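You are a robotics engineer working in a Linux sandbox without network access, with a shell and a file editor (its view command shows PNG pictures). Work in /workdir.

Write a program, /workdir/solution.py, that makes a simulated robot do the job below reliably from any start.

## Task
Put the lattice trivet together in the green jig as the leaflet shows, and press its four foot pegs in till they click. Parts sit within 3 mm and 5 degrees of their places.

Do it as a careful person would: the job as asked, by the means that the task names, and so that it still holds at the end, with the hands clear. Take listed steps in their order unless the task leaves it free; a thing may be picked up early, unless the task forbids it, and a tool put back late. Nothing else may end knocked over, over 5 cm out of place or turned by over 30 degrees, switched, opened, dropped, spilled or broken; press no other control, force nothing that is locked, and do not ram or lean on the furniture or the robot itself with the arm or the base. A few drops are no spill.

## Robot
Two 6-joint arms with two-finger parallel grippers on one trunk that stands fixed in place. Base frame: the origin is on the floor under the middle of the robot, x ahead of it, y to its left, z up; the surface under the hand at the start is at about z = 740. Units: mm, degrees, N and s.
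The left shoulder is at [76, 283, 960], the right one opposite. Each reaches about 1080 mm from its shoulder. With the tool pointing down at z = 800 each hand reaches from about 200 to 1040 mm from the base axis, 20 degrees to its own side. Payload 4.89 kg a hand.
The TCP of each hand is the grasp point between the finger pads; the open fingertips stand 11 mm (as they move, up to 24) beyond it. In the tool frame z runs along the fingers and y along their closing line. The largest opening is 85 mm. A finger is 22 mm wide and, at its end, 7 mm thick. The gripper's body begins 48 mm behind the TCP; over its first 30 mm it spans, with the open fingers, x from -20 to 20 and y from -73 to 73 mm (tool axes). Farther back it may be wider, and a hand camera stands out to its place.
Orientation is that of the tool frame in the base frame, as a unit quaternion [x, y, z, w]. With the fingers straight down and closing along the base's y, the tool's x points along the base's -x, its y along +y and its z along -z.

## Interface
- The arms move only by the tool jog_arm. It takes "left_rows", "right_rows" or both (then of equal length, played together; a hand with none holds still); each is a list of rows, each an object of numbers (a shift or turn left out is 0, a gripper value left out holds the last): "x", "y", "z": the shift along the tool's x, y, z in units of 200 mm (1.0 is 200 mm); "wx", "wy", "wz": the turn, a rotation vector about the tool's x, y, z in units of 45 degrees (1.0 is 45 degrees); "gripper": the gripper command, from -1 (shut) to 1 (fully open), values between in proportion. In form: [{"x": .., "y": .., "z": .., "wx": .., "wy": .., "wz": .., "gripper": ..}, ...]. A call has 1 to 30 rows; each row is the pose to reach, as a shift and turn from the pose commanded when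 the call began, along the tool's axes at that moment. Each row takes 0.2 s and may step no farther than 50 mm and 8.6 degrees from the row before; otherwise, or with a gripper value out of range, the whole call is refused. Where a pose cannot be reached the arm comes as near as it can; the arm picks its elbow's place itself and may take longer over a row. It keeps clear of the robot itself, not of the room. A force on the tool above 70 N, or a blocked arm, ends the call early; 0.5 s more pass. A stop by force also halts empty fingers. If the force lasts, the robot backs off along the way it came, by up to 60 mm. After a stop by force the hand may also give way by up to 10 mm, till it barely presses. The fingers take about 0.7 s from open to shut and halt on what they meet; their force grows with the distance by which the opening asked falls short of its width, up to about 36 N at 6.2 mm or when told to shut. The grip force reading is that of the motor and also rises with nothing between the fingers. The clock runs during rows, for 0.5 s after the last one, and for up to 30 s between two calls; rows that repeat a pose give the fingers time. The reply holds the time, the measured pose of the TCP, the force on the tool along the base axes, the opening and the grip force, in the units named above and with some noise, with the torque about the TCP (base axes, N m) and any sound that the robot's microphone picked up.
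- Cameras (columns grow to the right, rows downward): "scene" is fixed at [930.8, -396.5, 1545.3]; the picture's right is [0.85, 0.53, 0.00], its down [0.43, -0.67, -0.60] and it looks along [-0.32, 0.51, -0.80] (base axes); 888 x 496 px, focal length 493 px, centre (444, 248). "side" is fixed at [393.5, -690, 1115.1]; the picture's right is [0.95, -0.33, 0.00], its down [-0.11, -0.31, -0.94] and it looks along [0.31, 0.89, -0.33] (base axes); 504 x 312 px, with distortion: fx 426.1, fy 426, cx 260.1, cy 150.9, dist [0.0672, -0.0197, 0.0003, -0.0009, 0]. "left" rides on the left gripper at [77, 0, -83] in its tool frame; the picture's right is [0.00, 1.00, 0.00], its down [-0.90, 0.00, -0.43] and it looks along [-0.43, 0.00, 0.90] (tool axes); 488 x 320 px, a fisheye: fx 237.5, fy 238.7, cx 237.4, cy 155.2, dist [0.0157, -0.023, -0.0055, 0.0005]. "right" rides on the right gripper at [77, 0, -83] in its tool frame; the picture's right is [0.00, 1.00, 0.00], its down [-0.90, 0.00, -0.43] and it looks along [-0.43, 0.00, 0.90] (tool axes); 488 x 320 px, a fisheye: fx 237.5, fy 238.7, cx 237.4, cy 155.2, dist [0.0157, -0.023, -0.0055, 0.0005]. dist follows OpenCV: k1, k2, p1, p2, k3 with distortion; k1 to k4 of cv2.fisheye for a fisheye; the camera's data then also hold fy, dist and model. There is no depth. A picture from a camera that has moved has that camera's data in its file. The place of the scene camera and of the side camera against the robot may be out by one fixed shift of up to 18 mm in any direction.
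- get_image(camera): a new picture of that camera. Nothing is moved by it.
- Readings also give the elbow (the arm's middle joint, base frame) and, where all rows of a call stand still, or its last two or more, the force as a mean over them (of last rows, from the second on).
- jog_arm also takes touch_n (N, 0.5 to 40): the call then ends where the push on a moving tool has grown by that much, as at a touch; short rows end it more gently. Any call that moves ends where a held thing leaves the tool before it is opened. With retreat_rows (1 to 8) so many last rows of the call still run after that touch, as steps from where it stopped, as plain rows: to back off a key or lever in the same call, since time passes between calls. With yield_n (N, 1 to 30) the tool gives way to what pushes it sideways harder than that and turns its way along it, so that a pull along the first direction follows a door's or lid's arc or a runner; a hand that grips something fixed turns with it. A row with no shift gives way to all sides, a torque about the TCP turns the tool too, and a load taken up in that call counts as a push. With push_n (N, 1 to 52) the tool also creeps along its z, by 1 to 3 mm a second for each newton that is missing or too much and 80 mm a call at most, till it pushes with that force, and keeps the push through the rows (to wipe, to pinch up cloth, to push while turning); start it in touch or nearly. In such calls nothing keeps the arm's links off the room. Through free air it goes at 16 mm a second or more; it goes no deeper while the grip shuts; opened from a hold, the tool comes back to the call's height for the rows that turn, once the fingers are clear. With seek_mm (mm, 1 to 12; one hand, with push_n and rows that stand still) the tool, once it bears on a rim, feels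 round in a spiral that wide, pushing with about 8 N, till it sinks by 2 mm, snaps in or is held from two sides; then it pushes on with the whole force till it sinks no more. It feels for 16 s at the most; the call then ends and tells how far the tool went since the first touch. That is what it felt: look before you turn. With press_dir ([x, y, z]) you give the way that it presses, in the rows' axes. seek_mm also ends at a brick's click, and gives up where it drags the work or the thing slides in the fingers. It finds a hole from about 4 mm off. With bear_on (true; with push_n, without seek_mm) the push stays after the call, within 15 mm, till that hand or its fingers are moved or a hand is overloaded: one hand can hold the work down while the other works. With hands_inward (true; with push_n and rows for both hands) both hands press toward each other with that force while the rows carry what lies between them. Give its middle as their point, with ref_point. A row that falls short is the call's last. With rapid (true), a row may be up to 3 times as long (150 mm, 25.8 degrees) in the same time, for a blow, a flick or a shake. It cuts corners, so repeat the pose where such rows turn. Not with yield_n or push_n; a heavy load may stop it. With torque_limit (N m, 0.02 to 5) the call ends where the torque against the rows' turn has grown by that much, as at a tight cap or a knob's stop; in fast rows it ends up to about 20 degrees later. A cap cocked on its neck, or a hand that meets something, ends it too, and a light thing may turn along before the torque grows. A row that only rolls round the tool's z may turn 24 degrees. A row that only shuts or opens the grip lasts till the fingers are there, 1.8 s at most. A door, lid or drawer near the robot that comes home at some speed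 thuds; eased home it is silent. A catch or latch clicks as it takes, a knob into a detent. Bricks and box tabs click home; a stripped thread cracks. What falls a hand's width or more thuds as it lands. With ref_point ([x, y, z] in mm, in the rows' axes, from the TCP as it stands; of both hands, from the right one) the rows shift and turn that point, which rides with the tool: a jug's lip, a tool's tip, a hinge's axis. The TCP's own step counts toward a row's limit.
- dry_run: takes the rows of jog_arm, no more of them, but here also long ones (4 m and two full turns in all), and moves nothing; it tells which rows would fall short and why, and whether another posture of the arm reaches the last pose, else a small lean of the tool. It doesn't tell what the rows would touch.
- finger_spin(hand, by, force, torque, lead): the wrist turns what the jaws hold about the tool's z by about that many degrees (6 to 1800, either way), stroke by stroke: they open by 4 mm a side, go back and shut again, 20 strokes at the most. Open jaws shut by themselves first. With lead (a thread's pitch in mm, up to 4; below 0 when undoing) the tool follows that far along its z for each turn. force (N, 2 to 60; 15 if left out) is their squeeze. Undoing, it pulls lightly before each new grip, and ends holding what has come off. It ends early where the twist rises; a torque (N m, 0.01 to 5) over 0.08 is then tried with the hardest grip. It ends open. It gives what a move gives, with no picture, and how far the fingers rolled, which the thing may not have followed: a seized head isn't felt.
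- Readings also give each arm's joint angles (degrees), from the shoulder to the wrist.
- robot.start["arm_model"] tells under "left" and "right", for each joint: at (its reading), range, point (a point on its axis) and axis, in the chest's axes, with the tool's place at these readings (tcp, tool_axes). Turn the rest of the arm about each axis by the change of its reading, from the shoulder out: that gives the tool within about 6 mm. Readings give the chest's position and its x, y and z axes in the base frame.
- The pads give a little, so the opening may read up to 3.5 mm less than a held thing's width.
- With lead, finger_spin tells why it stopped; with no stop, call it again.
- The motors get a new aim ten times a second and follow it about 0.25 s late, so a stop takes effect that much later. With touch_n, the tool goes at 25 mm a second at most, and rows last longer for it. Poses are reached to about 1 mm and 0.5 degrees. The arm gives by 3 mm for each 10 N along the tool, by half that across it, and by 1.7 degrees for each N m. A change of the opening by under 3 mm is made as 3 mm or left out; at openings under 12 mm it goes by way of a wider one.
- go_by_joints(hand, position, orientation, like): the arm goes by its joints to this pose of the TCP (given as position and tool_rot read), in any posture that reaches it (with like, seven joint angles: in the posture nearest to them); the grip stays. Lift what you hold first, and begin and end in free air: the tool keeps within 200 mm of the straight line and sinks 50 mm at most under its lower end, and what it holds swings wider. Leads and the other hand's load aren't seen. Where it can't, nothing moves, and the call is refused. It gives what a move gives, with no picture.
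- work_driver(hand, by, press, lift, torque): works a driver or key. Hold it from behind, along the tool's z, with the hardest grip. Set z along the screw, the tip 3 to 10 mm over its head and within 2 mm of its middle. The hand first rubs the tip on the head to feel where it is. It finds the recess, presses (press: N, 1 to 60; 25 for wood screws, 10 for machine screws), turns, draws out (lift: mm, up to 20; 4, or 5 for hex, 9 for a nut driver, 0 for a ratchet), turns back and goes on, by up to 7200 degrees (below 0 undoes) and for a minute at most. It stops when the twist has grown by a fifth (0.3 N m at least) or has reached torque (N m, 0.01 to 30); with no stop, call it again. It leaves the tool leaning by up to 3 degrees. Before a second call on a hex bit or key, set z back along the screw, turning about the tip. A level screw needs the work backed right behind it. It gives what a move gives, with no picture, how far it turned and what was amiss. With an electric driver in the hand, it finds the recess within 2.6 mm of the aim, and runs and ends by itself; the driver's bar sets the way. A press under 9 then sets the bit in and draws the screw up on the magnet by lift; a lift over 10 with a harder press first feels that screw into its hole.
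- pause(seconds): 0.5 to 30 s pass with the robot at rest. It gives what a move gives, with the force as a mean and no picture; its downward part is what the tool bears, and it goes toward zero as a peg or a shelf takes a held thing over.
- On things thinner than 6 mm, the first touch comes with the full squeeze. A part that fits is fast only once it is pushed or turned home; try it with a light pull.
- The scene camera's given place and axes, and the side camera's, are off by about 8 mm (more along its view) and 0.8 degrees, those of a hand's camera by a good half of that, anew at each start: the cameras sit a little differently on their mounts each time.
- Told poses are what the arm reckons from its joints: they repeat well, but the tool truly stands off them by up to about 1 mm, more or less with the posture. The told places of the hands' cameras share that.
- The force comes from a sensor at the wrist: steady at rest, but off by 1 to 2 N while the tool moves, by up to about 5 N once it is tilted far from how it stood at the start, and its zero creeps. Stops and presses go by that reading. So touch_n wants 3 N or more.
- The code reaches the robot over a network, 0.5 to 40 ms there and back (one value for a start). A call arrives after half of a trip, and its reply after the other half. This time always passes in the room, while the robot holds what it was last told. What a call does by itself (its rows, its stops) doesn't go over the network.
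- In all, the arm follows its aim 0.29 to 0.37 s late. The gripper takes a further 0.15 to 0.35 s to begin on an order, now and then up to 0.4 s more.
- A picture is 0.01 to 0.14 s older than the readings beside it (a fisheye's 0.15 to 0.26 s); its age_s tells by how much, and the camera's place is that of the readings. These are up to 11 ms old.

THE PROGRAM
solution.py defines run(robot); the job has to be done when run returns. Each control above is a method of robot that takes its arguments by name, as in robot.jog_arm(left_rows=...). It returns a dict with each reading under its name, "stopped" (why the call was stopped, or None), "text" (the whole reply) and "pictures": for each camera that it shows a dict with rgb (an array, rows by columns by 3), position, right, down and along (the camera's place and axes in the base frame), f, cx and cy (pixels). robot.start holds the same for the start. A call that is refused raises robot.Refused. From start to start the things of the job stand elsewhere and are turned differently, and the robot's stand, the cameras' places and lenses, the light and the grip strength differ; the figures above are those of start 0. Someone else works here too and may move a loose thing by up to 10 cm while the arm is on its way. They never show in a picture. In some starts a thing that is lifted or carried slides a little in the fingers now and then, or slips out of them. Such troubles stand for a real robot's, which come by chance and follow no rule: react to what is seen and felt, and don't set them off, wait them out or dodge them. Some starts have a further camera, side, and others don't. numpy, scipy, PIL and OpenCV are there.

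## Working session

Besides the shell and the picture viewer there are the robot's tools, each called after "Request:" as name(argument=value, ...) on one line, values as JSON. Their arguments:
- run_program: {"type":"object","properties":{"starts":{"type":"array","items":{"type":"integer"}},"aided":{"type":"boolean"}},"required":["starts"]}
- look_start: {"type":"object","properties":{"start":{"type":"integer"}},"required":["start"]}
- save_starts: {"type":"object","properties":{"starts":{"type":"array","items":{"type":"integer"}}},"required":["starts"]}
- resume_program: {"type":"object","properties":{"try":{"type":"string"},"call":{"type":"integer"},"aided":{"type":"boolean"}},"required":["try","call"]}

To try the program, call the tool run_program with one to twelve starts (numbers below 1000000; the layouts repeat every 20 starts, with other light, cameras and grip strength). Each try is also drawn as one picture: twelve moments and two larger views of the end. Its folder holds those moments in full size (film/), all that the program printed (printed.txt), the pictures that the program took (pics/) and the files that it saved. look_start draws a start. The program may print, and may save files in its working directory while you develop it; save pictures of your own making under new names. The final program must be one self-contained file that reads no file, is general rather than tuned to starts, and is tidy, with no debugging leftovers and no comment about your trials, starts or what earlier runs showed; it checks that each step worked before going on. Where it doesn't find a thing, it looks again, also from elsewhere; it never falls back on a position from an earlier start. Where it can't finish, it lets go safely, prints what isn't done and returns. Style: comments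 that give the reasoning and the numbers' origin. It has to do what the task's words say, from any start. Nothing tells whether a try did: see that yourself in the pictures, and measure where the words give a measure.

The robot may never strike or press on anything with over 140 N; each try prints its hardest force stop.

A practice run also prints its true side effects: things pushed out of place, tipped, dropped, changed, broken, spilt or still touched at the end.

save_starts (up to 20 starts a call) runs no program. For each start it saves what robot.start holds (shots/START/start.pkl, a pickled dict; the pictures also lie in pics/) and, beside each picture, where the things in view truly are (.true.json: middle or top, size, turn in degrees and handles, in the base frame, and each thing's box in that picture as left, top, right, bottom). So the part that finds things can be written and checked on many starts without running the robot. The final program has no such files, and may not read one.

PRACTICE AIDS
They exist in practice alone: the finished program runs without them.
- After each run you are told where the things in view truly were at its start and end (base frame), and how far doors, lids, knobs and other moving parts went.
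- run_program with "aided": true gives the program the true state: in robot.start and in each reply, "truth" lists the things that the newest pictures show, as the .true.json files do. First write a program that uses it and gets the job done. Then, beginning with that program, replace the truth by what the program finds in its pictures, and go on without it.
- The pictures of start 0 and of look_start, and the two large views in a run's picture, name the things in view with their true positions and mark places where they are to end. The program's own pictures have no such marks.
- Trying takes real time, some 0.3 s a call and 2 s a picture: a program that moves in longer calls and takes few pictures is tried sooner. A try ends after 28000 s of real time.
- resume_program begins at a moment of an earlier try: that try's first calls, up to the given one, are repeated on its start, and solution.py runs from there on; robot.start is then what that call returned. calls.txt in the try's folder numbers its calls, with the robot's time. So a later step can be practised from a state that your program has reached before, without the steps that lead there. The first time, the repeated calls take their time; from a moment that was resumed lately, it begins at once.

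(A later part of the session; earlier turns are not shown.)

Request:
run_program(starts=[260,261,262,263,264,265,266,267,268,269,270,271])

```text
start 260: the program ran to its end; ended at 721 s after 342 calls; force stops 0; side effects: none; picture: runs/043_start260/film.png
truly, at the start (base frame, mm): drilled walnut slat middle [646.0, 315.0, 769.0], turned -88.0 degrees; drilled maple slat middle [702.0, -175.0, 769.0], turned -92.0 degrees; plain walnut slat middle [590.0, 315.0, 769.0], turned -89.0 degrees; plain maple slat middle [758.0, -175.0, 769.0], turned -91.0 degrees; plain walnut slat middle [758.0, 315.0, 769.0], turned -91.0 degrees; plain maple slat middle [646.0, -175.0, 769.0], turned -89.0 degrees; drilled walnut slat middle [702.0, 315.0, 769.0], turned -92.0 degrees; drilled maple slat middle [590.0, -175.0, 769.0], turned -88.0 degrees; foot peg middle [808.0, 145.0, 774.0], turned -90.0 degrees; foot peg middle [808.0, 95.0, 774.0], turned -90.0 degrees; foot peg middle [808.0, 45.0, 774.0], turned -90.0 degrees; foot peg middle [808.0, -5.0, 774.0], turned -90.0 degrees; trivet jig middle [653.0, 70.0, 766.0], turned -90.0 degrees; trivet kit board middle [695.0, 70.0, 757.0], turned -90.0 degrees
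truly, at the end (base frame, mm): drilled walnut slat middle [586.0, 70.0, 778.0], turned -90.0 degrees; drilled maple slat middle [654.0, 139.0, 777.0], turned 180.0 degrees; plain walnut slat middle [631.0, 70.0, 777.0], turned -90.0 degrees; plain maple slat middle [654.0, 47.0, 777.0], turned 180.0 degrees; plain walnut slat middle [677.0, 70.0, 777.0], turned -90.0 degrees; plain maple slat middle [654.0, 93.0, 777.0], turned 180.0 degrees; drilled walnut slat middle [723.0, 69.0, 778.0], turned -90.0 degrees; drilled maple slat middle [654.0, 1.0, 777.0], turned 0.0 degrees; foot peg middle [723.0, 138.0, 785.0], turned -90.0 degrees; foot peg middle [586.0, 139.0, 785.0], turned -90.0 degrees; foot peg middle [586.0, 1.0, 785.0], turned -90.0 degrees; foot peg middle [723.0, 0.0, 785.0], turned -89.0 degrees; oak drawer pull middle [405.0, -640.0, 754.0], turned 87.0 degrees; walnut candle block middle [485.0, -650.0, 754.0], turned 98.0 degrees; beech door wedge middle [570.0, -640.0, 754.0], turned 94.0 degrees; trivet jig middle [654.0, 70.0, 766.0], turned -90.0 degrees
the drilled walnut slat slipped out of the fingers; trying again
The trivet is together and its four pegs are home.

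start 261: the program ran to its end; ended at 675 s after 339 calls; force stops 0; side effects: none; picture: runs/043_start261/film.png
truly, at the start (base frame, mm): drilled walnut slat middle [646.0, 265.0, 769.0], turned -88.0 degrees; drilled maple slat middle [702.0, -225.0, 769.0], turned -92.0 degrees; plain walnut slat middle [590.0, 265.0, 769.0], turned -89.0 degrees; plain maple slat middle [758.0, -225.0, 769.0], turned -91.0 degrees; plain walnut slat middle [758.0, 265.0, 769.0], turned -91.0 degrees; plain maple slat middle [646.0, -225.0, 769.0], turned -89.0 degrees; drilled walnut slat middle [702.0, 265.0, 769.0], turned -92.0 degrees; drilled maple slat middle [590.0, -225.0, 769.0], turned -88.0 degrees; foot peg middle [808.0, 95.0, 774.0], turned -90.0 degrees; foot peg middle [808.0, 45.0, 774.0], turned -90.0 degrees; foot peg middle [808.0, -5.0, 774.0], turned -90.0 degrees; foot peg middle [808.0, -55.0, 774.0], turned -90.0 degrees; trivet jig middle [653.0, 20.0, 766.0], turned -90.0 degrees; trivet kit board middle [695.0, 20.0, 757.0], turned -90.0 degrees; trivet leaflet middle [978.0, 12.0, 873.0], turned -92.0 degrees
truly, at the end (base frame, mm): drilled walnut slat middle [585.0, 20.0, 778.0], turned -90.0 degrees; drilled maple slat middle [655.0, 89.0, 777.0], turned -180.0 degrees; plain walnut slat middle [631.0, 20.0, 777.0], turned -90.0 degrees; plain maple slat middle [654.0, -3.0, 777.0], turned 180.0 degrees; plain walnut slat middle [677.0, 20.0, 777.0], turned -90.0 degrees; plain maple slat middle [654.0, 43.0, 777.0], turned 0.0 degrees; drilled walnut slat middle [723.0, 19.0, 778.0], turned -90.0 degrees; drilled maple slat middle [654.0, -49.0, 777.0], turned 0.0 degrees; foot peg middle [723.0, 88.0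, 785.0], turned -91.0 degrees; foot peg middle [585.0, -49.0, 785.0], turned -91.0 degrees; foot peg middle [586.0, 89.0, 785.0], turned -90.0 degrees; foot peg middle [723.0, -50.0, 785.0], turned -90.0 degrees; oak drawer pull middle [405.0, -690.0, 754.0], turned 87.0 degrees; walnut candle block middle [485.0, -700.0, 754.0], turned 98.0 degrees; beech door wedge middle [570.0, -690.0, 754.0], turned 94.0 degrees
The trivet is together and its four pegs are home.

start 262: the program ran to its end; ended at 662 s after 322 calls; force stops 0; side effects: none; picture: runs/043_start262/film.png
truly, at the start (base frame, mm): drilled walnut slat middle [646.0, 315.0, 769.0], turned -88.0 degrees; drilled maple slat middle [702.0, -175.0, 769.0], turned -92.0 degrees; plain walnut slat middle [590.0, 315.0, 769.0], turned -89.0 degrees; plain maple slat middle [758.0, -175.0, 769.0], turned -91.0 degrees; plain walnut slat middle [758.0, 315.0, 769.0], turned -91.0 degrees; plain maple slat middle [646.0, -175.0, 769.0], turned -89.0 degrees; drilled walnut slat middle [702.0, 315.0, 769.0], turned -92.0 degrees; drilled maple slat middle [590.0, -175.0, 769.0], turned -88.0 degrees; foot peg middle [808.0, 145.0, 774.0], turned -90.0 degrees; foot peg middle [808.0, 95.0, 774.0], turned -90.0 degrees; foot peg middle [808.0, 45.0, 774.0], turned -90.0 degrees; foot peg middle [808.0, -5.0, 774.0], turned -90.0 degrees; trivet jig middle [653.0, 70.0, 766.0], turned -90.0 degrees; trivet kit board middle [695.0, 70.0, 757.0], turned -90.0 degrees
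truly, at the end (base frame, mm): drilled walnut slat middle [585.0, 70.0, 778.0], turned -90.0 degrees; drilled maple slat middle [654.0, 139.0, 777.0], turned -180.0 degrees; plain walnut slat middle [631.0, 70.0, 777.0], turned -90.0 degrees; plain maple slat middle [654.0, 47.0, 777.0], turned -180.0 degrees; plain walnut slat middle [677.0, 70.0, 777.0], turned -90.0 degrees; plain maple slat middle [654.0, 93.0, 777.0], turned 0.0 degrees; drilled walnut slat middle [723.0, 70.0, 778.0], turned -90.0 degrees; drilled maple slat middle [654.0, 1.0, 777.0], turned 0.0 degrees; foot peg middle [723.0, 139.0, 785.0], turned -90.0 degrees; foot peg middle [585.0, 139.0, 785.0], turned -90.0 degrees; foot peg middle [585.0, 1.0, 785.0], turned -89.0 degrees; foot peg middle [723.0, 1.0, 785.0], turned -89.0 degrees; oak drawer pull middle [405.0, -640.0, 754.0], turned 87.0 degrees; walnut candle block middle [485.0, -650.0, 754.0], turned 98.0 degrees; beech door wedge middle [570.0, -640.0, 754.0], turned 94.0 degrees; trivet jig middle [654.0, 70.0, 766.0], turned -90.0 degrees
The trivet is together and its four pegs are home.

start 263: the program ran to its end; ended at 656 s after 322 calls; force stops 0; side effects: none; picture: runs/043_start263/film.png
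truly, at the start (base frame, mm): drilled walnut slat middle [696.0, 265.0, 769.0], turned -88.0 degrees; drilled maple slat middle [752.0, -225.0, 769.0], turned -92.0 degrees; plain walnut slat middle [640.0, 265.0, 769.0], turned -89.0 degrees; plain maple slat middle [808.0, -225.0, 769.0], turned -91.0 degrees; plain walnut slat middle [808.0, 265.0, 769.0], turned -91.0 degrees; plain maple slat middle [696.0, -225.0, 769.0], turned -89.0 degrees; drilled walnut slat middle [752.0, 265.0, 769.0], turned -92.0 degrees; drilled maple slat middle [640.0, -225.0, 769.0], turned -88.0 degrees; foot peg middle [858.0, 95.0, 774.0], turned -90.0 degrees; foot peg middle [858.0, 45.0, 774.0], turned -90.0 degrees; foot peg middle [858.0, -5.0, 774.0], turned -90.0 degrees; foot peg middle [858.0, -55.0, 774.0], turned -90.0 degrees; trivet jig middle [703.0, 20.0, 766.0], turned -90.0 degrees; trivet kit board middle [745.0, 20.0, 757.0], turned -90.0 degrees
truly, at the end (base frame, mm): drilled walnut slat middle [635.0, 21.0, 778.0], turned -90.0 degrees; drilled maple slat middle [704.0, 90.0, 777.0], turned 180.0 degrees; plain walnut slat middle [681.0, 21.0, 777.0], turned -90.0 degrees; plain maple slat middle [704.0, -2.0, 777.0], turned 180.0 degrees; plain walnut slat middle [727.0, 21.0, 777.0], turned -90.0 degrees; plain maple slat middle [704.0, 44.0, 777.0], turned 0.0 degrees; drilled walnut slat middle [773.0, 21.0, 778.0], turned -90.0 degrees; drilled maple slat middle [704.0, -48.0, 777.0], turned 0.0 degrees; foot peg middle [773.0, 90.0, 785.0], turned -89.0 degrees; foot peg middle [635.0, 90.0, 785.0], turned -90.0 degrees; foot peg middle [636.0, -48.0, 785.0], turned -90.0 degrees; foot peg middle [774.0, -48.0, 785.0], turned -90.0 degrees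; oak drawer pull middle [455.0, -690.0, 754.0], turned 87.0 degrees; walnut candle block middle [535.0, -700.0, 754.0], turned 98.0 degrees; beech door wedge middle [620.0, -690.0, 754.0], turned 94.0 degrees
The trivet is together and its four pegs are home.

start 264: the program ran to its end; ended at 667 s after 322 calls; force stops 0; side effects: none; picture: runs/043_start264/film.png
truly, at the start (base frame, mm): drilled walnut slat middle [596.0, 265.0, 769.0], turned -88.0 degrees; drilled maple slat middle [652.0, -225.0, 769.0], turned -92.0 degrees; plain walnut slat middle [540.0, 265.0, 769.0], turned -89.0 degrees; plain maple slat middle [708.0, -225.0, 769.0], turned -91.0 degrees; plain walnut slat middle [708.0, 265.0, 769.0], turned -91.0 degrees; plain maple slat middle [596.0, -225.0, 769.0], turned -89.0 degrees; drilled walnut slat middle [652.0, 265.0, 769.0], turned -92.0 degrees; drilled maple slat middle [540.0, -225.0, 769.0], turned -88.0 degrees; foot peg middle [758.0, 95.0, 774.0], turned -90.0 degrees; foot peg middle [758.0, 45.0, 774.0], turned -90.0 degrees; foot peg middle [758.0, -5.0, 774.0], turned -90.0 degrees; foot peg middle [758.0, -55.0, 774.0], turned -90.0 degrees; trivet jig middle [603.0, 20.0, 766.0], turned -90.0 degrees; trivet kit board middle [645.0, 20.0, 757.0], turned -90.0 degrees
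truly, at the end (base frame, mm): drilled walnut slat middle [535.0, 20.0, 778.0], turned -90.0 degrees; drilled maple slat middle [603.0, 90.0, 777.0], turned -180.0 degrees; plain walnut slat middle [581.0, 21.0, 777.0], turned -90.0 degrees; plain maple slat middle [604.0, -2.0, 777.0], turned -180.0 degrees; plain walnut slat middle [627.0, 21.0, 777.0], turned -90.0 degrees; plain maple slat middle [604.0, 44.0, 777.0], turned 0.0 degrees; drilled walnut slat middle [673.0, 21.0, 778.0], turned -90.0 degrees; drilled maple slat middle [604.0, -48.0, 777.0], turned 0.0 degrees; foot peg middle [673.0, 90.0, 785.0], turned -90.0 degrees; foot peg middle [535.0, 89.0, 785.0], turned -89.0 degrees; foot peg middle [535.0, -49.0, 785.0], turned -90.0 degrees; foot peg middle [673.0, -48.0, 785.0], turned -90.0 degrees; walnut candle block middle [435.0, -700.0, 754.0], turned 98.0 degrees; oak drawer pull middle [355.0, -690.0, 754.0], turned 87.0 degrees; beech door wedge middle [520.0, -690.0, 754.0], turned 94.0 degrees
The trivet is together and its four pegs are home.

start 265: the program ran to its end; ended at 670 s after 322 calls; force stops 0; side effects: none; picture: runs/043_start265/film.png
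truly, at the start (base frame, mm): drilled walnut slat middle [646.0, 315.0, 769.0], turned -88.0 degrees; drilled maple slat middle [702.0, -175.0, 769.0], turned -92.0 degrees; plain walnut slat middle [590.0, 315.0, 769.0], turned -89.0 degrees; plain maple slat middle [758.0, -175.0, 769.0], turned -91.0 degrees; plain walnut slat middle [758.0, 315.0, 769.0], turned -91.0 degrees; plain maple slat middle [646.0, -175.0, 769.0], turned -89.0 degrees; drilled walnut slat middle [702.0, 315.0, 769.0], turned -92.0 degrees; drilled maple slat middle [590.0, -175.0, 769.0], turned -88.0 degrees; foot peg middle [808.0, 145.0, 774.0], turned -90.0 degrees; foot peg middle [808.0, 95.0, 774.0], turned -90.0 degrees; foot peg middle [808.0, 45.0, 774.0], turned -90.0 degrees; foot peg middle [808.0, -5.0, 774.0], turned -90.0 degrees; trivet jig middle [653.0, 70.0, 766.0], turned -90.0 degrees; trivet kit board middle [695.0, 70.0, 757.0], turned -90.0 degrees
truly, at the end (base frame, mm): drilled walnut slat middle [585.0, 70.0, 778.0], turned -90.0 degrees; drilled maple slat middle [654.0, 139.0, 777.0], turned 180.0 degrees; plain walnut slat middle [631.0, 70.0, 777.0], turned -90.0 degrees; plain maple slat middle [654.0, 47.0, 777.0], turned 180.0 degrees; plain walnut slat middle [677.0, 70.0, 777.0], turned -90.0 degrees; plain maple slat middle [654.0, 93.0, 777.0], turned 0.0 degrees; drilled walnut slat middle [723.0, 70.0, 778.0], turned -90.0 degrees; drilled maple slat middle [654.0, 1.0, 777.0], turned 0.0 degrees; foot peg middle [723.0, 139.0, 785.0], turned -89.0 degrees; foot peg middle [586.0, 139.0, 785.0], turned -90.0 degrees; foot peg middle [585.0, 1.0, 785.0], turned -90.0 degrees; foot peg middle [723.0, 1.0, 785.0], turned -90.0 degrees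; oak drawer pull middle [405.0, -640.0, 754.0], turned 87.0 degrees; walnut candle block middle [485.0, -650.0, 754.0], turned 98.0 degrees; beech door wedge middle [570.0, -640.0, 754.0], turned 94.0 degrees; trivet jig middle [654.0, 70.0, 766.0], turned -90.0 degrees
The trivet is together and its four pegs are home.

start 266: the program ran to its end; ended at 757 s after 350 calls; force stops 0; side effects: none; picture: runs/043_start266/film.png
truly, at the start (base frame, mm): drilled walnut slat middle [646.0, 265.0, 769.0], turned -88.0 degrees; drilled maple slat middle [702.0, -225.0, 769.0], turned -92.0 degrees; plain walnut slat middle [590.0, 265.0, 769.0], turned -89.0 degrees; plain maple slat middle [758.0, -225.0, 769.0], turned -91.0 degrees; plain walnut slat middle [758.0, 265.0, 769.0], turned -91.0 degrees; plain maple slat middle [646.0, -225.0, 769.0], turned -89.0 degrees; drilled walnut slat middle [702.0, 265.0, 769.0], turned -92.0 degrees; drilled maple slat middle [590.0, -225.0, 769.0], turned -88.0 degrees; foot peg middle [808.0, 95.0, 774.0], turned -90.0 degrees; foot peg middle [808.0, 45.0, 774.0], turned -90.0 degrees; foot peg middle [808.0, -5.0, 774.0], turned -90.0 degrees; foot peg middle [808.0, -55.0, 774.0], turned -90.0 degrees; trivet jig middle [653.0, 20.0, 766.0], turned -90.0 degrees; trivet kit board middle [695.0, 20.0, 757.0], turned -90.0 degrees
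truly, at the end (base frame, mm): drilled walnut slat middle [585.0, 19.0, 778.0], turned -90.0 degrees; drilled maple slat middle [653.0, 89.0, 777.0], turned -180.0 degrees; plain walnut slat middle [630.0, 20.0, 777.0], turned -89.0 degrees; plain maple slat middle [654.0, -3.0, 777.0], turned -180.0 degrees; plain walnut slat middle [676.0, 20.0, 777.0], turned -89.0 degrees; plain maple slat middle [653.0, 43.0, 777.0], turned 0.0 degrees; drilled walnut slat middle [723.0, 20.0, 778.0], turned -89.0 degrees; drilled maple slat middle [654.0, -49.0, 777.0], turned 0.0 degrees; foot peg middle [722.0, 89.0, 785.0], turned -89.0 degrees; foot peg middle [585.0, -50.0, 785.0], turned -89.0 degrees; foot peg middle [584.0, 88.0, 785.0], turned -89.0 degrees; foot peg middle [723.0, -49.0, 785.0], turned -89.0 degrees; oak drawer pull middle [405.0, -690.0, 754.0], turned 87.0 degrees; walnut candle block middle [485.0, -700.0, 754.0], turned 98.0 degrees; beech door wedge middle [570.0, -690.0, 754.0], turned 94.0 degrees
the drilled maple slat slipped out of the fingers; trying again
The trivet is together and its four pegs are home.

start 267: the program ran to its end; ended at 1034 s after 450 calls; force stops 0; side effects: none; picture: runs/043_start267/film.png
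truly, at the start (base frame, mm): drilled walnut slat middle [646.0, 265.0, 769.0], turned -88.0 degrees; drilled maple slat middle [702.0, -225.0, 769.0], turned -92.0 degrees; plain walnut slat middle [590.0, 265.0, 769.0], turned -89.0 degrees; plain maple slat middle [758.0, -225.0, 769.0], turned -91.0 degrees; plain walnut slat middle [758.0, 265.0, 769.0], turned -91.0 degrees; plain maple slat middle [646.0, -225.0, 769.0], turned -89.0 degrees; drilled walnut slat middle [702.0, 265.0, 769.0], turned -92.0 degrees; drilled maple slat middle [590.0, -225.0, 769.0], turned -88.0 degrees; foot peg middle [808.0, 95.0, 774.0], turned -90.0 degrees; foot peg middle [808.0, 45.0, 774.0], turned -90.0 degrees; foot peg middle [808.0, -5.0, 774.0], turned -90.0 degrees; foot peg middle [808.0, -55.0, 774.0], turned -90.0 degrees; trivet jig middle [653.0, 20.0, 766.0], turned -90.0 degrees; trivet kit board middle [695.0, 20.0, 757.0], turned -90.0 degrees
truly, at the end (base frame, mm): drilled walnut slat middle [585.0, 20.0, 778.0], turned -90.0 degrees; drilled maple slat middle [654.0, 89.0, 777.0], turned 180.0 degrees; plain walnut slat middle [631.0, 20.0, 777.0], turned -90.0 degrees; plain maple slat middle [654.0, -3.0, 777.0], turned 180.0 degrees; plain walnut slat middle [677.0, 20.0, 777.0], turned -90.0 degrees; plain maple slat middle [654.0, 43.0, 777.0], turned 0.0 degrees; drilled walnut slat middle [723.0, 20.0, 778.0], turned -90.0 degrees; drilled maple slat middle [654.0, -49.0, 777.0], turned 0.0 degrees; foot peg middle [723.0, 89.0, 785.0], turned -89.0 degrees; foot peg middle [585.0, 89.0, 785.0], turned 32.0 degrees; foot peg middle [585.0, -49.0, 785.0], turned -89.0 degrees; foot peg middle [723.0, -49.0, 785.0], turned -90.0 degrees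; oak drawer pull middle [405.0, -690.0, 754.0], turned 87.0 degrees; walnut candle block middle [485.0, -700.0, 754.0], turned 98.0 degrees; beech door wedge middle [570.0, -690.0, 754.0], turned 94.0 degrees
the plain walnut slat is not where it was; trying again
the drilled maple slat slipped out of the fingers; trying again
the drilled maple slat has to be laid down and taken anew; trying again
the foot peg slipped out of the fingers; trying again
the fingers missed the foot peg; trying again
The trivet is together and its four pegs are home.

start 268: the program ran to its end; ended at 749 s after 351 calls; force stops 0; side effects: none; picture: runs/043_start268/film.png
truly, at the start (base frame, mm): drilled walnut slat middle [596.0, 315.0, 769.0], turned -88.0 degrees; drilled maple slat middle [652.0, -175.0, 769.0], turned -92.0 degrees; plain walnut slat middle [540.0, 315.0, 769.0], turned -89.0 degrees; plain maple slat middle [708.0, -175.0, 769.0], turned -91.0 degrees; plain walnut slat middle [708.0, 315.0, 769.0], turned -91.0 degrees; plain maple slat middle [596.0, -175.0, 769.0], turned -89.0 degrees; drilled walnut slat middle [652.0, 315.0, 769.0], turned -92.0 degrees; drilled maple slat middle [540.0, -175.0, 769.0], turned -88.0 degrees; foot peg middle [758.0, 145.0, 774.0], turned -90.0 degrees; foot peg middle [758.0, 95.0, 774.0], turned -90.0 degrees; foot peg middle [758.0, 45.0, 774.0], turned -90.0 degrees; foot peg middle [758.0, -5.0, 774.0], turned -90.0 degrees; trivet jig middle [603.0, 70.0, 766.0], turned -90.0 degrees; trivet kit board middle [645.0, 70.0, 757.0], turned -90.0 degrees
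truly, at the end (base frame, mm): drilled walnut slat middle [534.0, 70.0, 778.0], turned -90.0 degrees; drilled maple slat middle [602.0, 140.0, 777.0], turned -180.0 degrees; plain walnut slat middle [580.0, 71.0, 777.0], turned -90.0 degrees; plain maple slat middle [603.0, 48.0, 777.0], turned -180.0 degrees; plain walnut slat middle [626.0, 71.0, 777.0], turned -90.0 degrees; plain maple slat middle [603.0, 94.0, 777.0], turned -180.0 degrees; drilled walnut slat middle [672.0, 71.0, 778.0], turned -90.0 degrees; drilled maple slat middle [603.0, 2.0, 777.0], turned 0.0 degrees; foot peg middle [672.0, 140.0, 785.0], turned -91.0 degrees; foot peg middle [534.0, 1.0, 785.0], turned -90.0 degrees; foot peg middle [534.0, 139.0, 785.0], turned -90.0 degrees; foot peg middle [672.0, 2.0, 785.0], turned -90.0 degrees; walnut candle block middle [435.0, -650.0, 754.0], turned 98.0 degrees; oak drawer pull middle [355.0, -640.0, 754.0], turned 87.0 degrees; beech door wedge middle [520.0, -640.0, 754.0], turned 94.0 degrees; trivet jig middle [603.0, 71.0, 766.0], turned -90.0 degrees
the plain walnut slat slipped out of the fingers; trying again
The trivet is together and its four pegs are home.

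start 269: the program ran to its end; ended at 831 s after 375 calls; force stops 0; side effects: none; picture: runs/043_start269/film.png
truly, at the start (base frame, mm): drilled walnut slat middle [646.0, 365.0, 769.0], turned -88.0 degrees; drilled maple slat middle [702.0, -125.0, 769.0], turned -92.0 degrees; plain walnut slat middle [590.0, 365.0, 769.0], turned -89.0 degrees; plain maple slat middle [758.0, -125.0, 769.0], turned -91.0 degrees; plain walnut slat middle [758.0, 365.0, 769.0], turned -91.0 degrees; plain maple slat middle [646.0, -125.0, 769.0], turned -89.0 degrees; drilled walnut slat middle [702.0, 365.0, 769.0], turned -92.0 degrees; drilled maple slat middle [590.0, -125.0, 769.0], turned -88.0 degrees; foot peg middle [808.0, 195.0, 774.0], turned -90.0 degrees; foot peg middle [808.0, 145.0, 774.0], turned -90.0 degrees; foot peg middle [808.0, 95.0, 774.0], turned -90.0 degrees; foot peg middle [808.0, 45.0, 774.0], turned -90.0 degrees; trivet jig middle [653.0, 120.0, 766.0], turned -90.0 degrees; trivet kit board middle [695.0, 120.0, 757.0], turned -90.0 degrees
truly, at the end (base frame, mm): drilled walnut slat middle [585.0, 120.0, 778.0], turned -90.0 degrees; drilled maple slat middle [654.0, 189.0, 777.0], turned 180.0 degrees; plain walnut slat middle [631.0, 120.0, 777.0], turned -90.0 degrees; plain maple slat middle [654.0, 143.0, 777.0], turned 180.0 degrees; plain walnut slat middle [677.0, 120.0, 777.0], turned -90.0 degrees; plain maple slat middle [654.0, 97.0, 777.0], turned 0.0 degrees; drilled walnut slat middle [723.0, 120.0, 778.0], turned -90.0 degrees; drilled maple slat middle [654.0, 51.0, 777.0], turned 0.0 degrees; foot peg middle [723.0, 189.0, 785.0], turned -90.0 degrees; foot peg middle [585.0, 189.0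, 785.0], turned -90.0 degrees; foot peg middle [585.0, 51.0, 785.0], turned -88.0 degrees; foot peg middle [723.0, 51.0, 785.0], turned -89.0 degrees; oak drawer pull middle [405.0, -590.0, 754.0], turned 87.0 degrees; walnut candle block middle [485.0, -600.0, 754.0], turned 98.0 degrees; beech door wedge middle [570.0, -590.0, 754.0], turned 94.0 degrees; trivet jig middle [654.0, 120.0, 766.0], turned -90.0 degrees
the plain maple slat slipped out of the fingers; trying again
the plain maple slat has to be laid down and taken anew; trying again
The trivet is together and its four pegs are home.

start 270: the program ran to its end; ended at 665 s after 321 calls; force stops 0; side effects: none; picture: runs/043_start270/film.png
truly, at the start (base frame, mm): drilled walnut slat middle [696.0, 215.0, 769.0], turned -88.0 degrees; drilled maple slat middle [752.0, -275.0, 769.0], turned -92.0 degrees; plain walnut slat middle [640.0, 215.0, 769.0], turned -89.0 degrees; plain maple slat middle [808.0, -275.0, 769.0], turned -91.0 degrees; plain walnut slat middle [808.0, 215.0, 769.0], turned -91.0 degrees; plain maple slat middle [696.0, -275.0, 769.0], turned -89.0 degrees; drilled walnut slat middle [752.0, 215.0, 769.0], turned -92.0 degrees; drilled maple slat middle [640.0, -275.0, 769.0], turned -88.0 degrees; foot peg middle [858.0, 45.0, 774.0], turned -90.0 degrees; foot peg middle [858.0, -5.0, 774.0], turned -90.0 degrees; foot peg middle [858.0, -55.0, 774.0], turned -90.0 degrees; foot peg middle [858.0, -105.0, 774.0], turned -90.0 degrees; trivet jig middle [703.0, -30.0, 766.0], turned -90.0 degrees; trivet kit board middle [745.0, -30.0, 757.0], turned -90.0 degrees
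truly, at the end (base frame, mm): drilled walnut slat middle [635.0, -30.0, 778.0], turned -90.0 degrees; drilled maple slat middle [704.0, 39.0, 777.0], turned 180.0 degrees; plain walnut slat middle [681.0, -30.0, 777.0], turned -90.0 degrees; plain maple slat middle [704.0, -53.0, 777.0], turned 180.0 degrees; plain walnut slat middle [727.0, -30.0, 777.0], turned -90.0 degrees; plain maple slat middle [704.0, -7.0, 777.0], turned 0.0 degrees; drilled walnut slat middle [773.0, -30.0, 778.0], turned -90.0 degrees; drilled maple slat middle [704.0, -99.0, 777.0], turned 0.0 degrees; foot peg middle [773.0, 39.0, 785.0], turned -91.0 degrees; foot peg middle [635.0, 39.0, 785.0], turned -90.0 degrees; foot peg middle [635.0, -99.0, 785.0], turned -89.0 degrees; foot peg middle [773.0, -99.0, 785.0], turned -90.0 degrees; oak drawer pull middle [455.0, -740.0, 754.0], turned 87.0 degrees; walnut candle block middle [535.0, -750.0, 754.0], turned 98.0 degrees
The trivet is together and its four pegs are home.

start 271: the program ran to its end; ended at 646 s after 322 calls; force stops 0; side effects: none; picture: runs/043_start271/film.png
truly, at the start (base frame, mm): drilled walnut slat middle [746.0, 365.0, 769.0], turned -88.0 degrees; drilled maple slat middle [802.0, -125.0, 769.0], turned -92.0 degrees; plain walnut slat middle [690.0, 365.0, 769.0], turned -89.0 degrees; plain maple slat middle [858.0, -125.0, 769.0], turned -91.0 degrees; plain walnut slat middle [858.0, 365.0, 769.0], turned -91.0 degrees; plain maple slat middle [746.0, -125.0, 769.0], turned -89.0 degrees; drilled walnut slat middle [802.0, 365.0, 769.0], turned -92.0 degrees; drilled maple slat middle [690.0, -125.0, 769.0], turned -88.0 degrees; foot peg middle [908.0, 195.0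, 774.0], turned -90.0 degrees; foot peg middle [908.0, 145.0, 774.0], turned -90.0 degrees; foot peg middle [908.0, 95.0, 774.0], turned -90.0 degrees; foot peg middle [908.0, 45.0, 774.0], turned -90.0 degrees; trivet jig middle [753.0, 120.0, 766.0], turned -90.0 degrees; trivet kit board middle [795.0, 120.0, 757.0], turned -90.0 degrees
truly, at the end (base frame, mm): drilled walnut slat middle [685.0, 120.0, 778.0], turned -90.0 degrees; drilled maple slat middle [754.0, 189.0, 777.0], turned -180.0 degrees; plain walnut slat middle [731.0, 120.0, 777.0], turned -90.0 degrees; plain maple slat middle [754.0, 97.0, 777.0], turned 0.0 degrees; plain walnut slat middle [777.0, 120.0, 777.0], turned -90.0 degrees; plain maple slat middle [754.0, 143.0, 777.0], turned 0.0 degrees; drilled walnut slat middle [823.0, 120.0, 778.0], turned -90.0 degrees; drilled maple slat middle [754.0, 51.0, 777.0], turned 0.0 degrees; foot peg middle [823.0, 189.0, 785.0], turned -90.0 degrees; foot peg middle [685.0, 51.0, 785.0], turned -91.0 degrees; foot peg middle [685.0, 188.0, 785.0], turned -91.0 degrees; foot peg middle [823.0, 51.0, 785.0], turned -90.0 degrees; oak drawer pull middle [505.0, -590.0, 754.0], turned 87.0 degrees; walnut candle block middle [585.0, -600.0, 754.0], turned 98.0 degrees; beech door wedge middle [670.0, -590.0, 754.0], turned 94.0 degrees
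The trivet is together and its four pegs are home.
```

View /workdir/runs/043_start267/film.png

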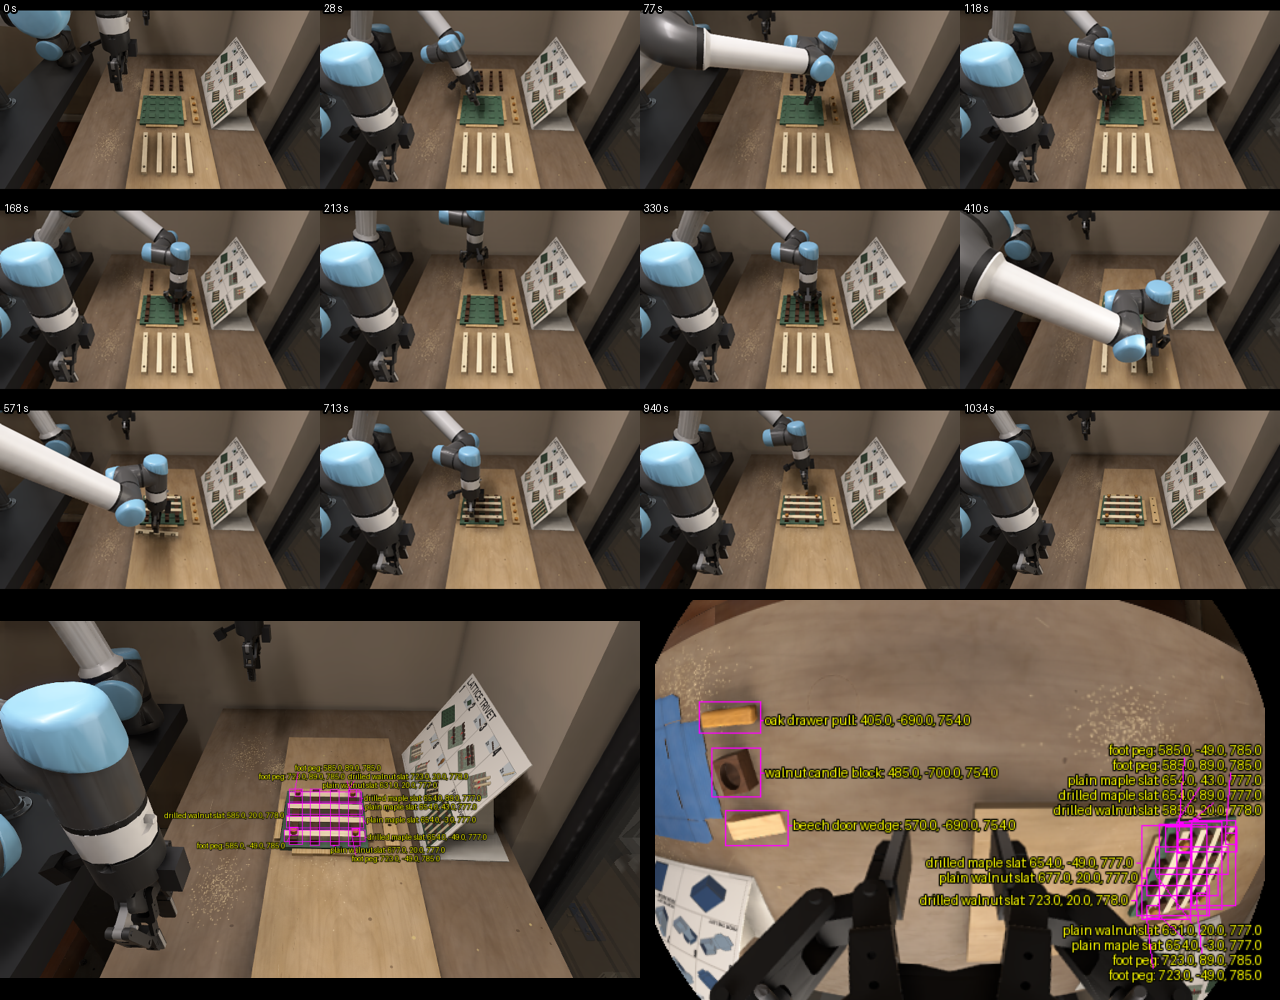

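```bash
cd /workdir; for s in 260 266 267 268 269; do echo "== $s"; cat runs/043_start$s/printed.txt; grep -n -i -E 'thud|left the|slip|leaves' runs/043_start$s/calls.txt | cut -c1-220 | head; done; ls runs/043_start267; head -5 runs/043_start267/calls.txt
```

```text
== 260
the drilled walnut slat slipped out of the fingers; trying again
The trivet is together and its four pegs are home.
== 266
the drilled maple slat slipped out of the fingers; trying again
The trivet is together and its four pegs are home.
== 267
the plain walnut slat is not where it was; trying again
the drilled maple slat slipped out of the fingers; trying again
the drilled maple slat has to be laid down and taken anew; trying again
the foot peg slipped out of the fingers; trying again
the fingers missed the foot peg; trying again
The trivet is together and its four pegs are home.
== 268
the plain walnut slat slipped out of the fingers; trying again
The trivet is together and its four pegs are home.
== 269
the plain maple slat slipped out of the fingers; trying again
the plain maple slat has to be laid down and taken anew; trying again
The trivet is together and its four pegs are home.
calls.txt
film
film.png
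pics
printed.txt
solution.py
1 4.1 s jog_arm
2 7.8 s jog_arm
3 7.8 s get_image
4 10.4 s jog_arm
5 10.5 s get_image
```

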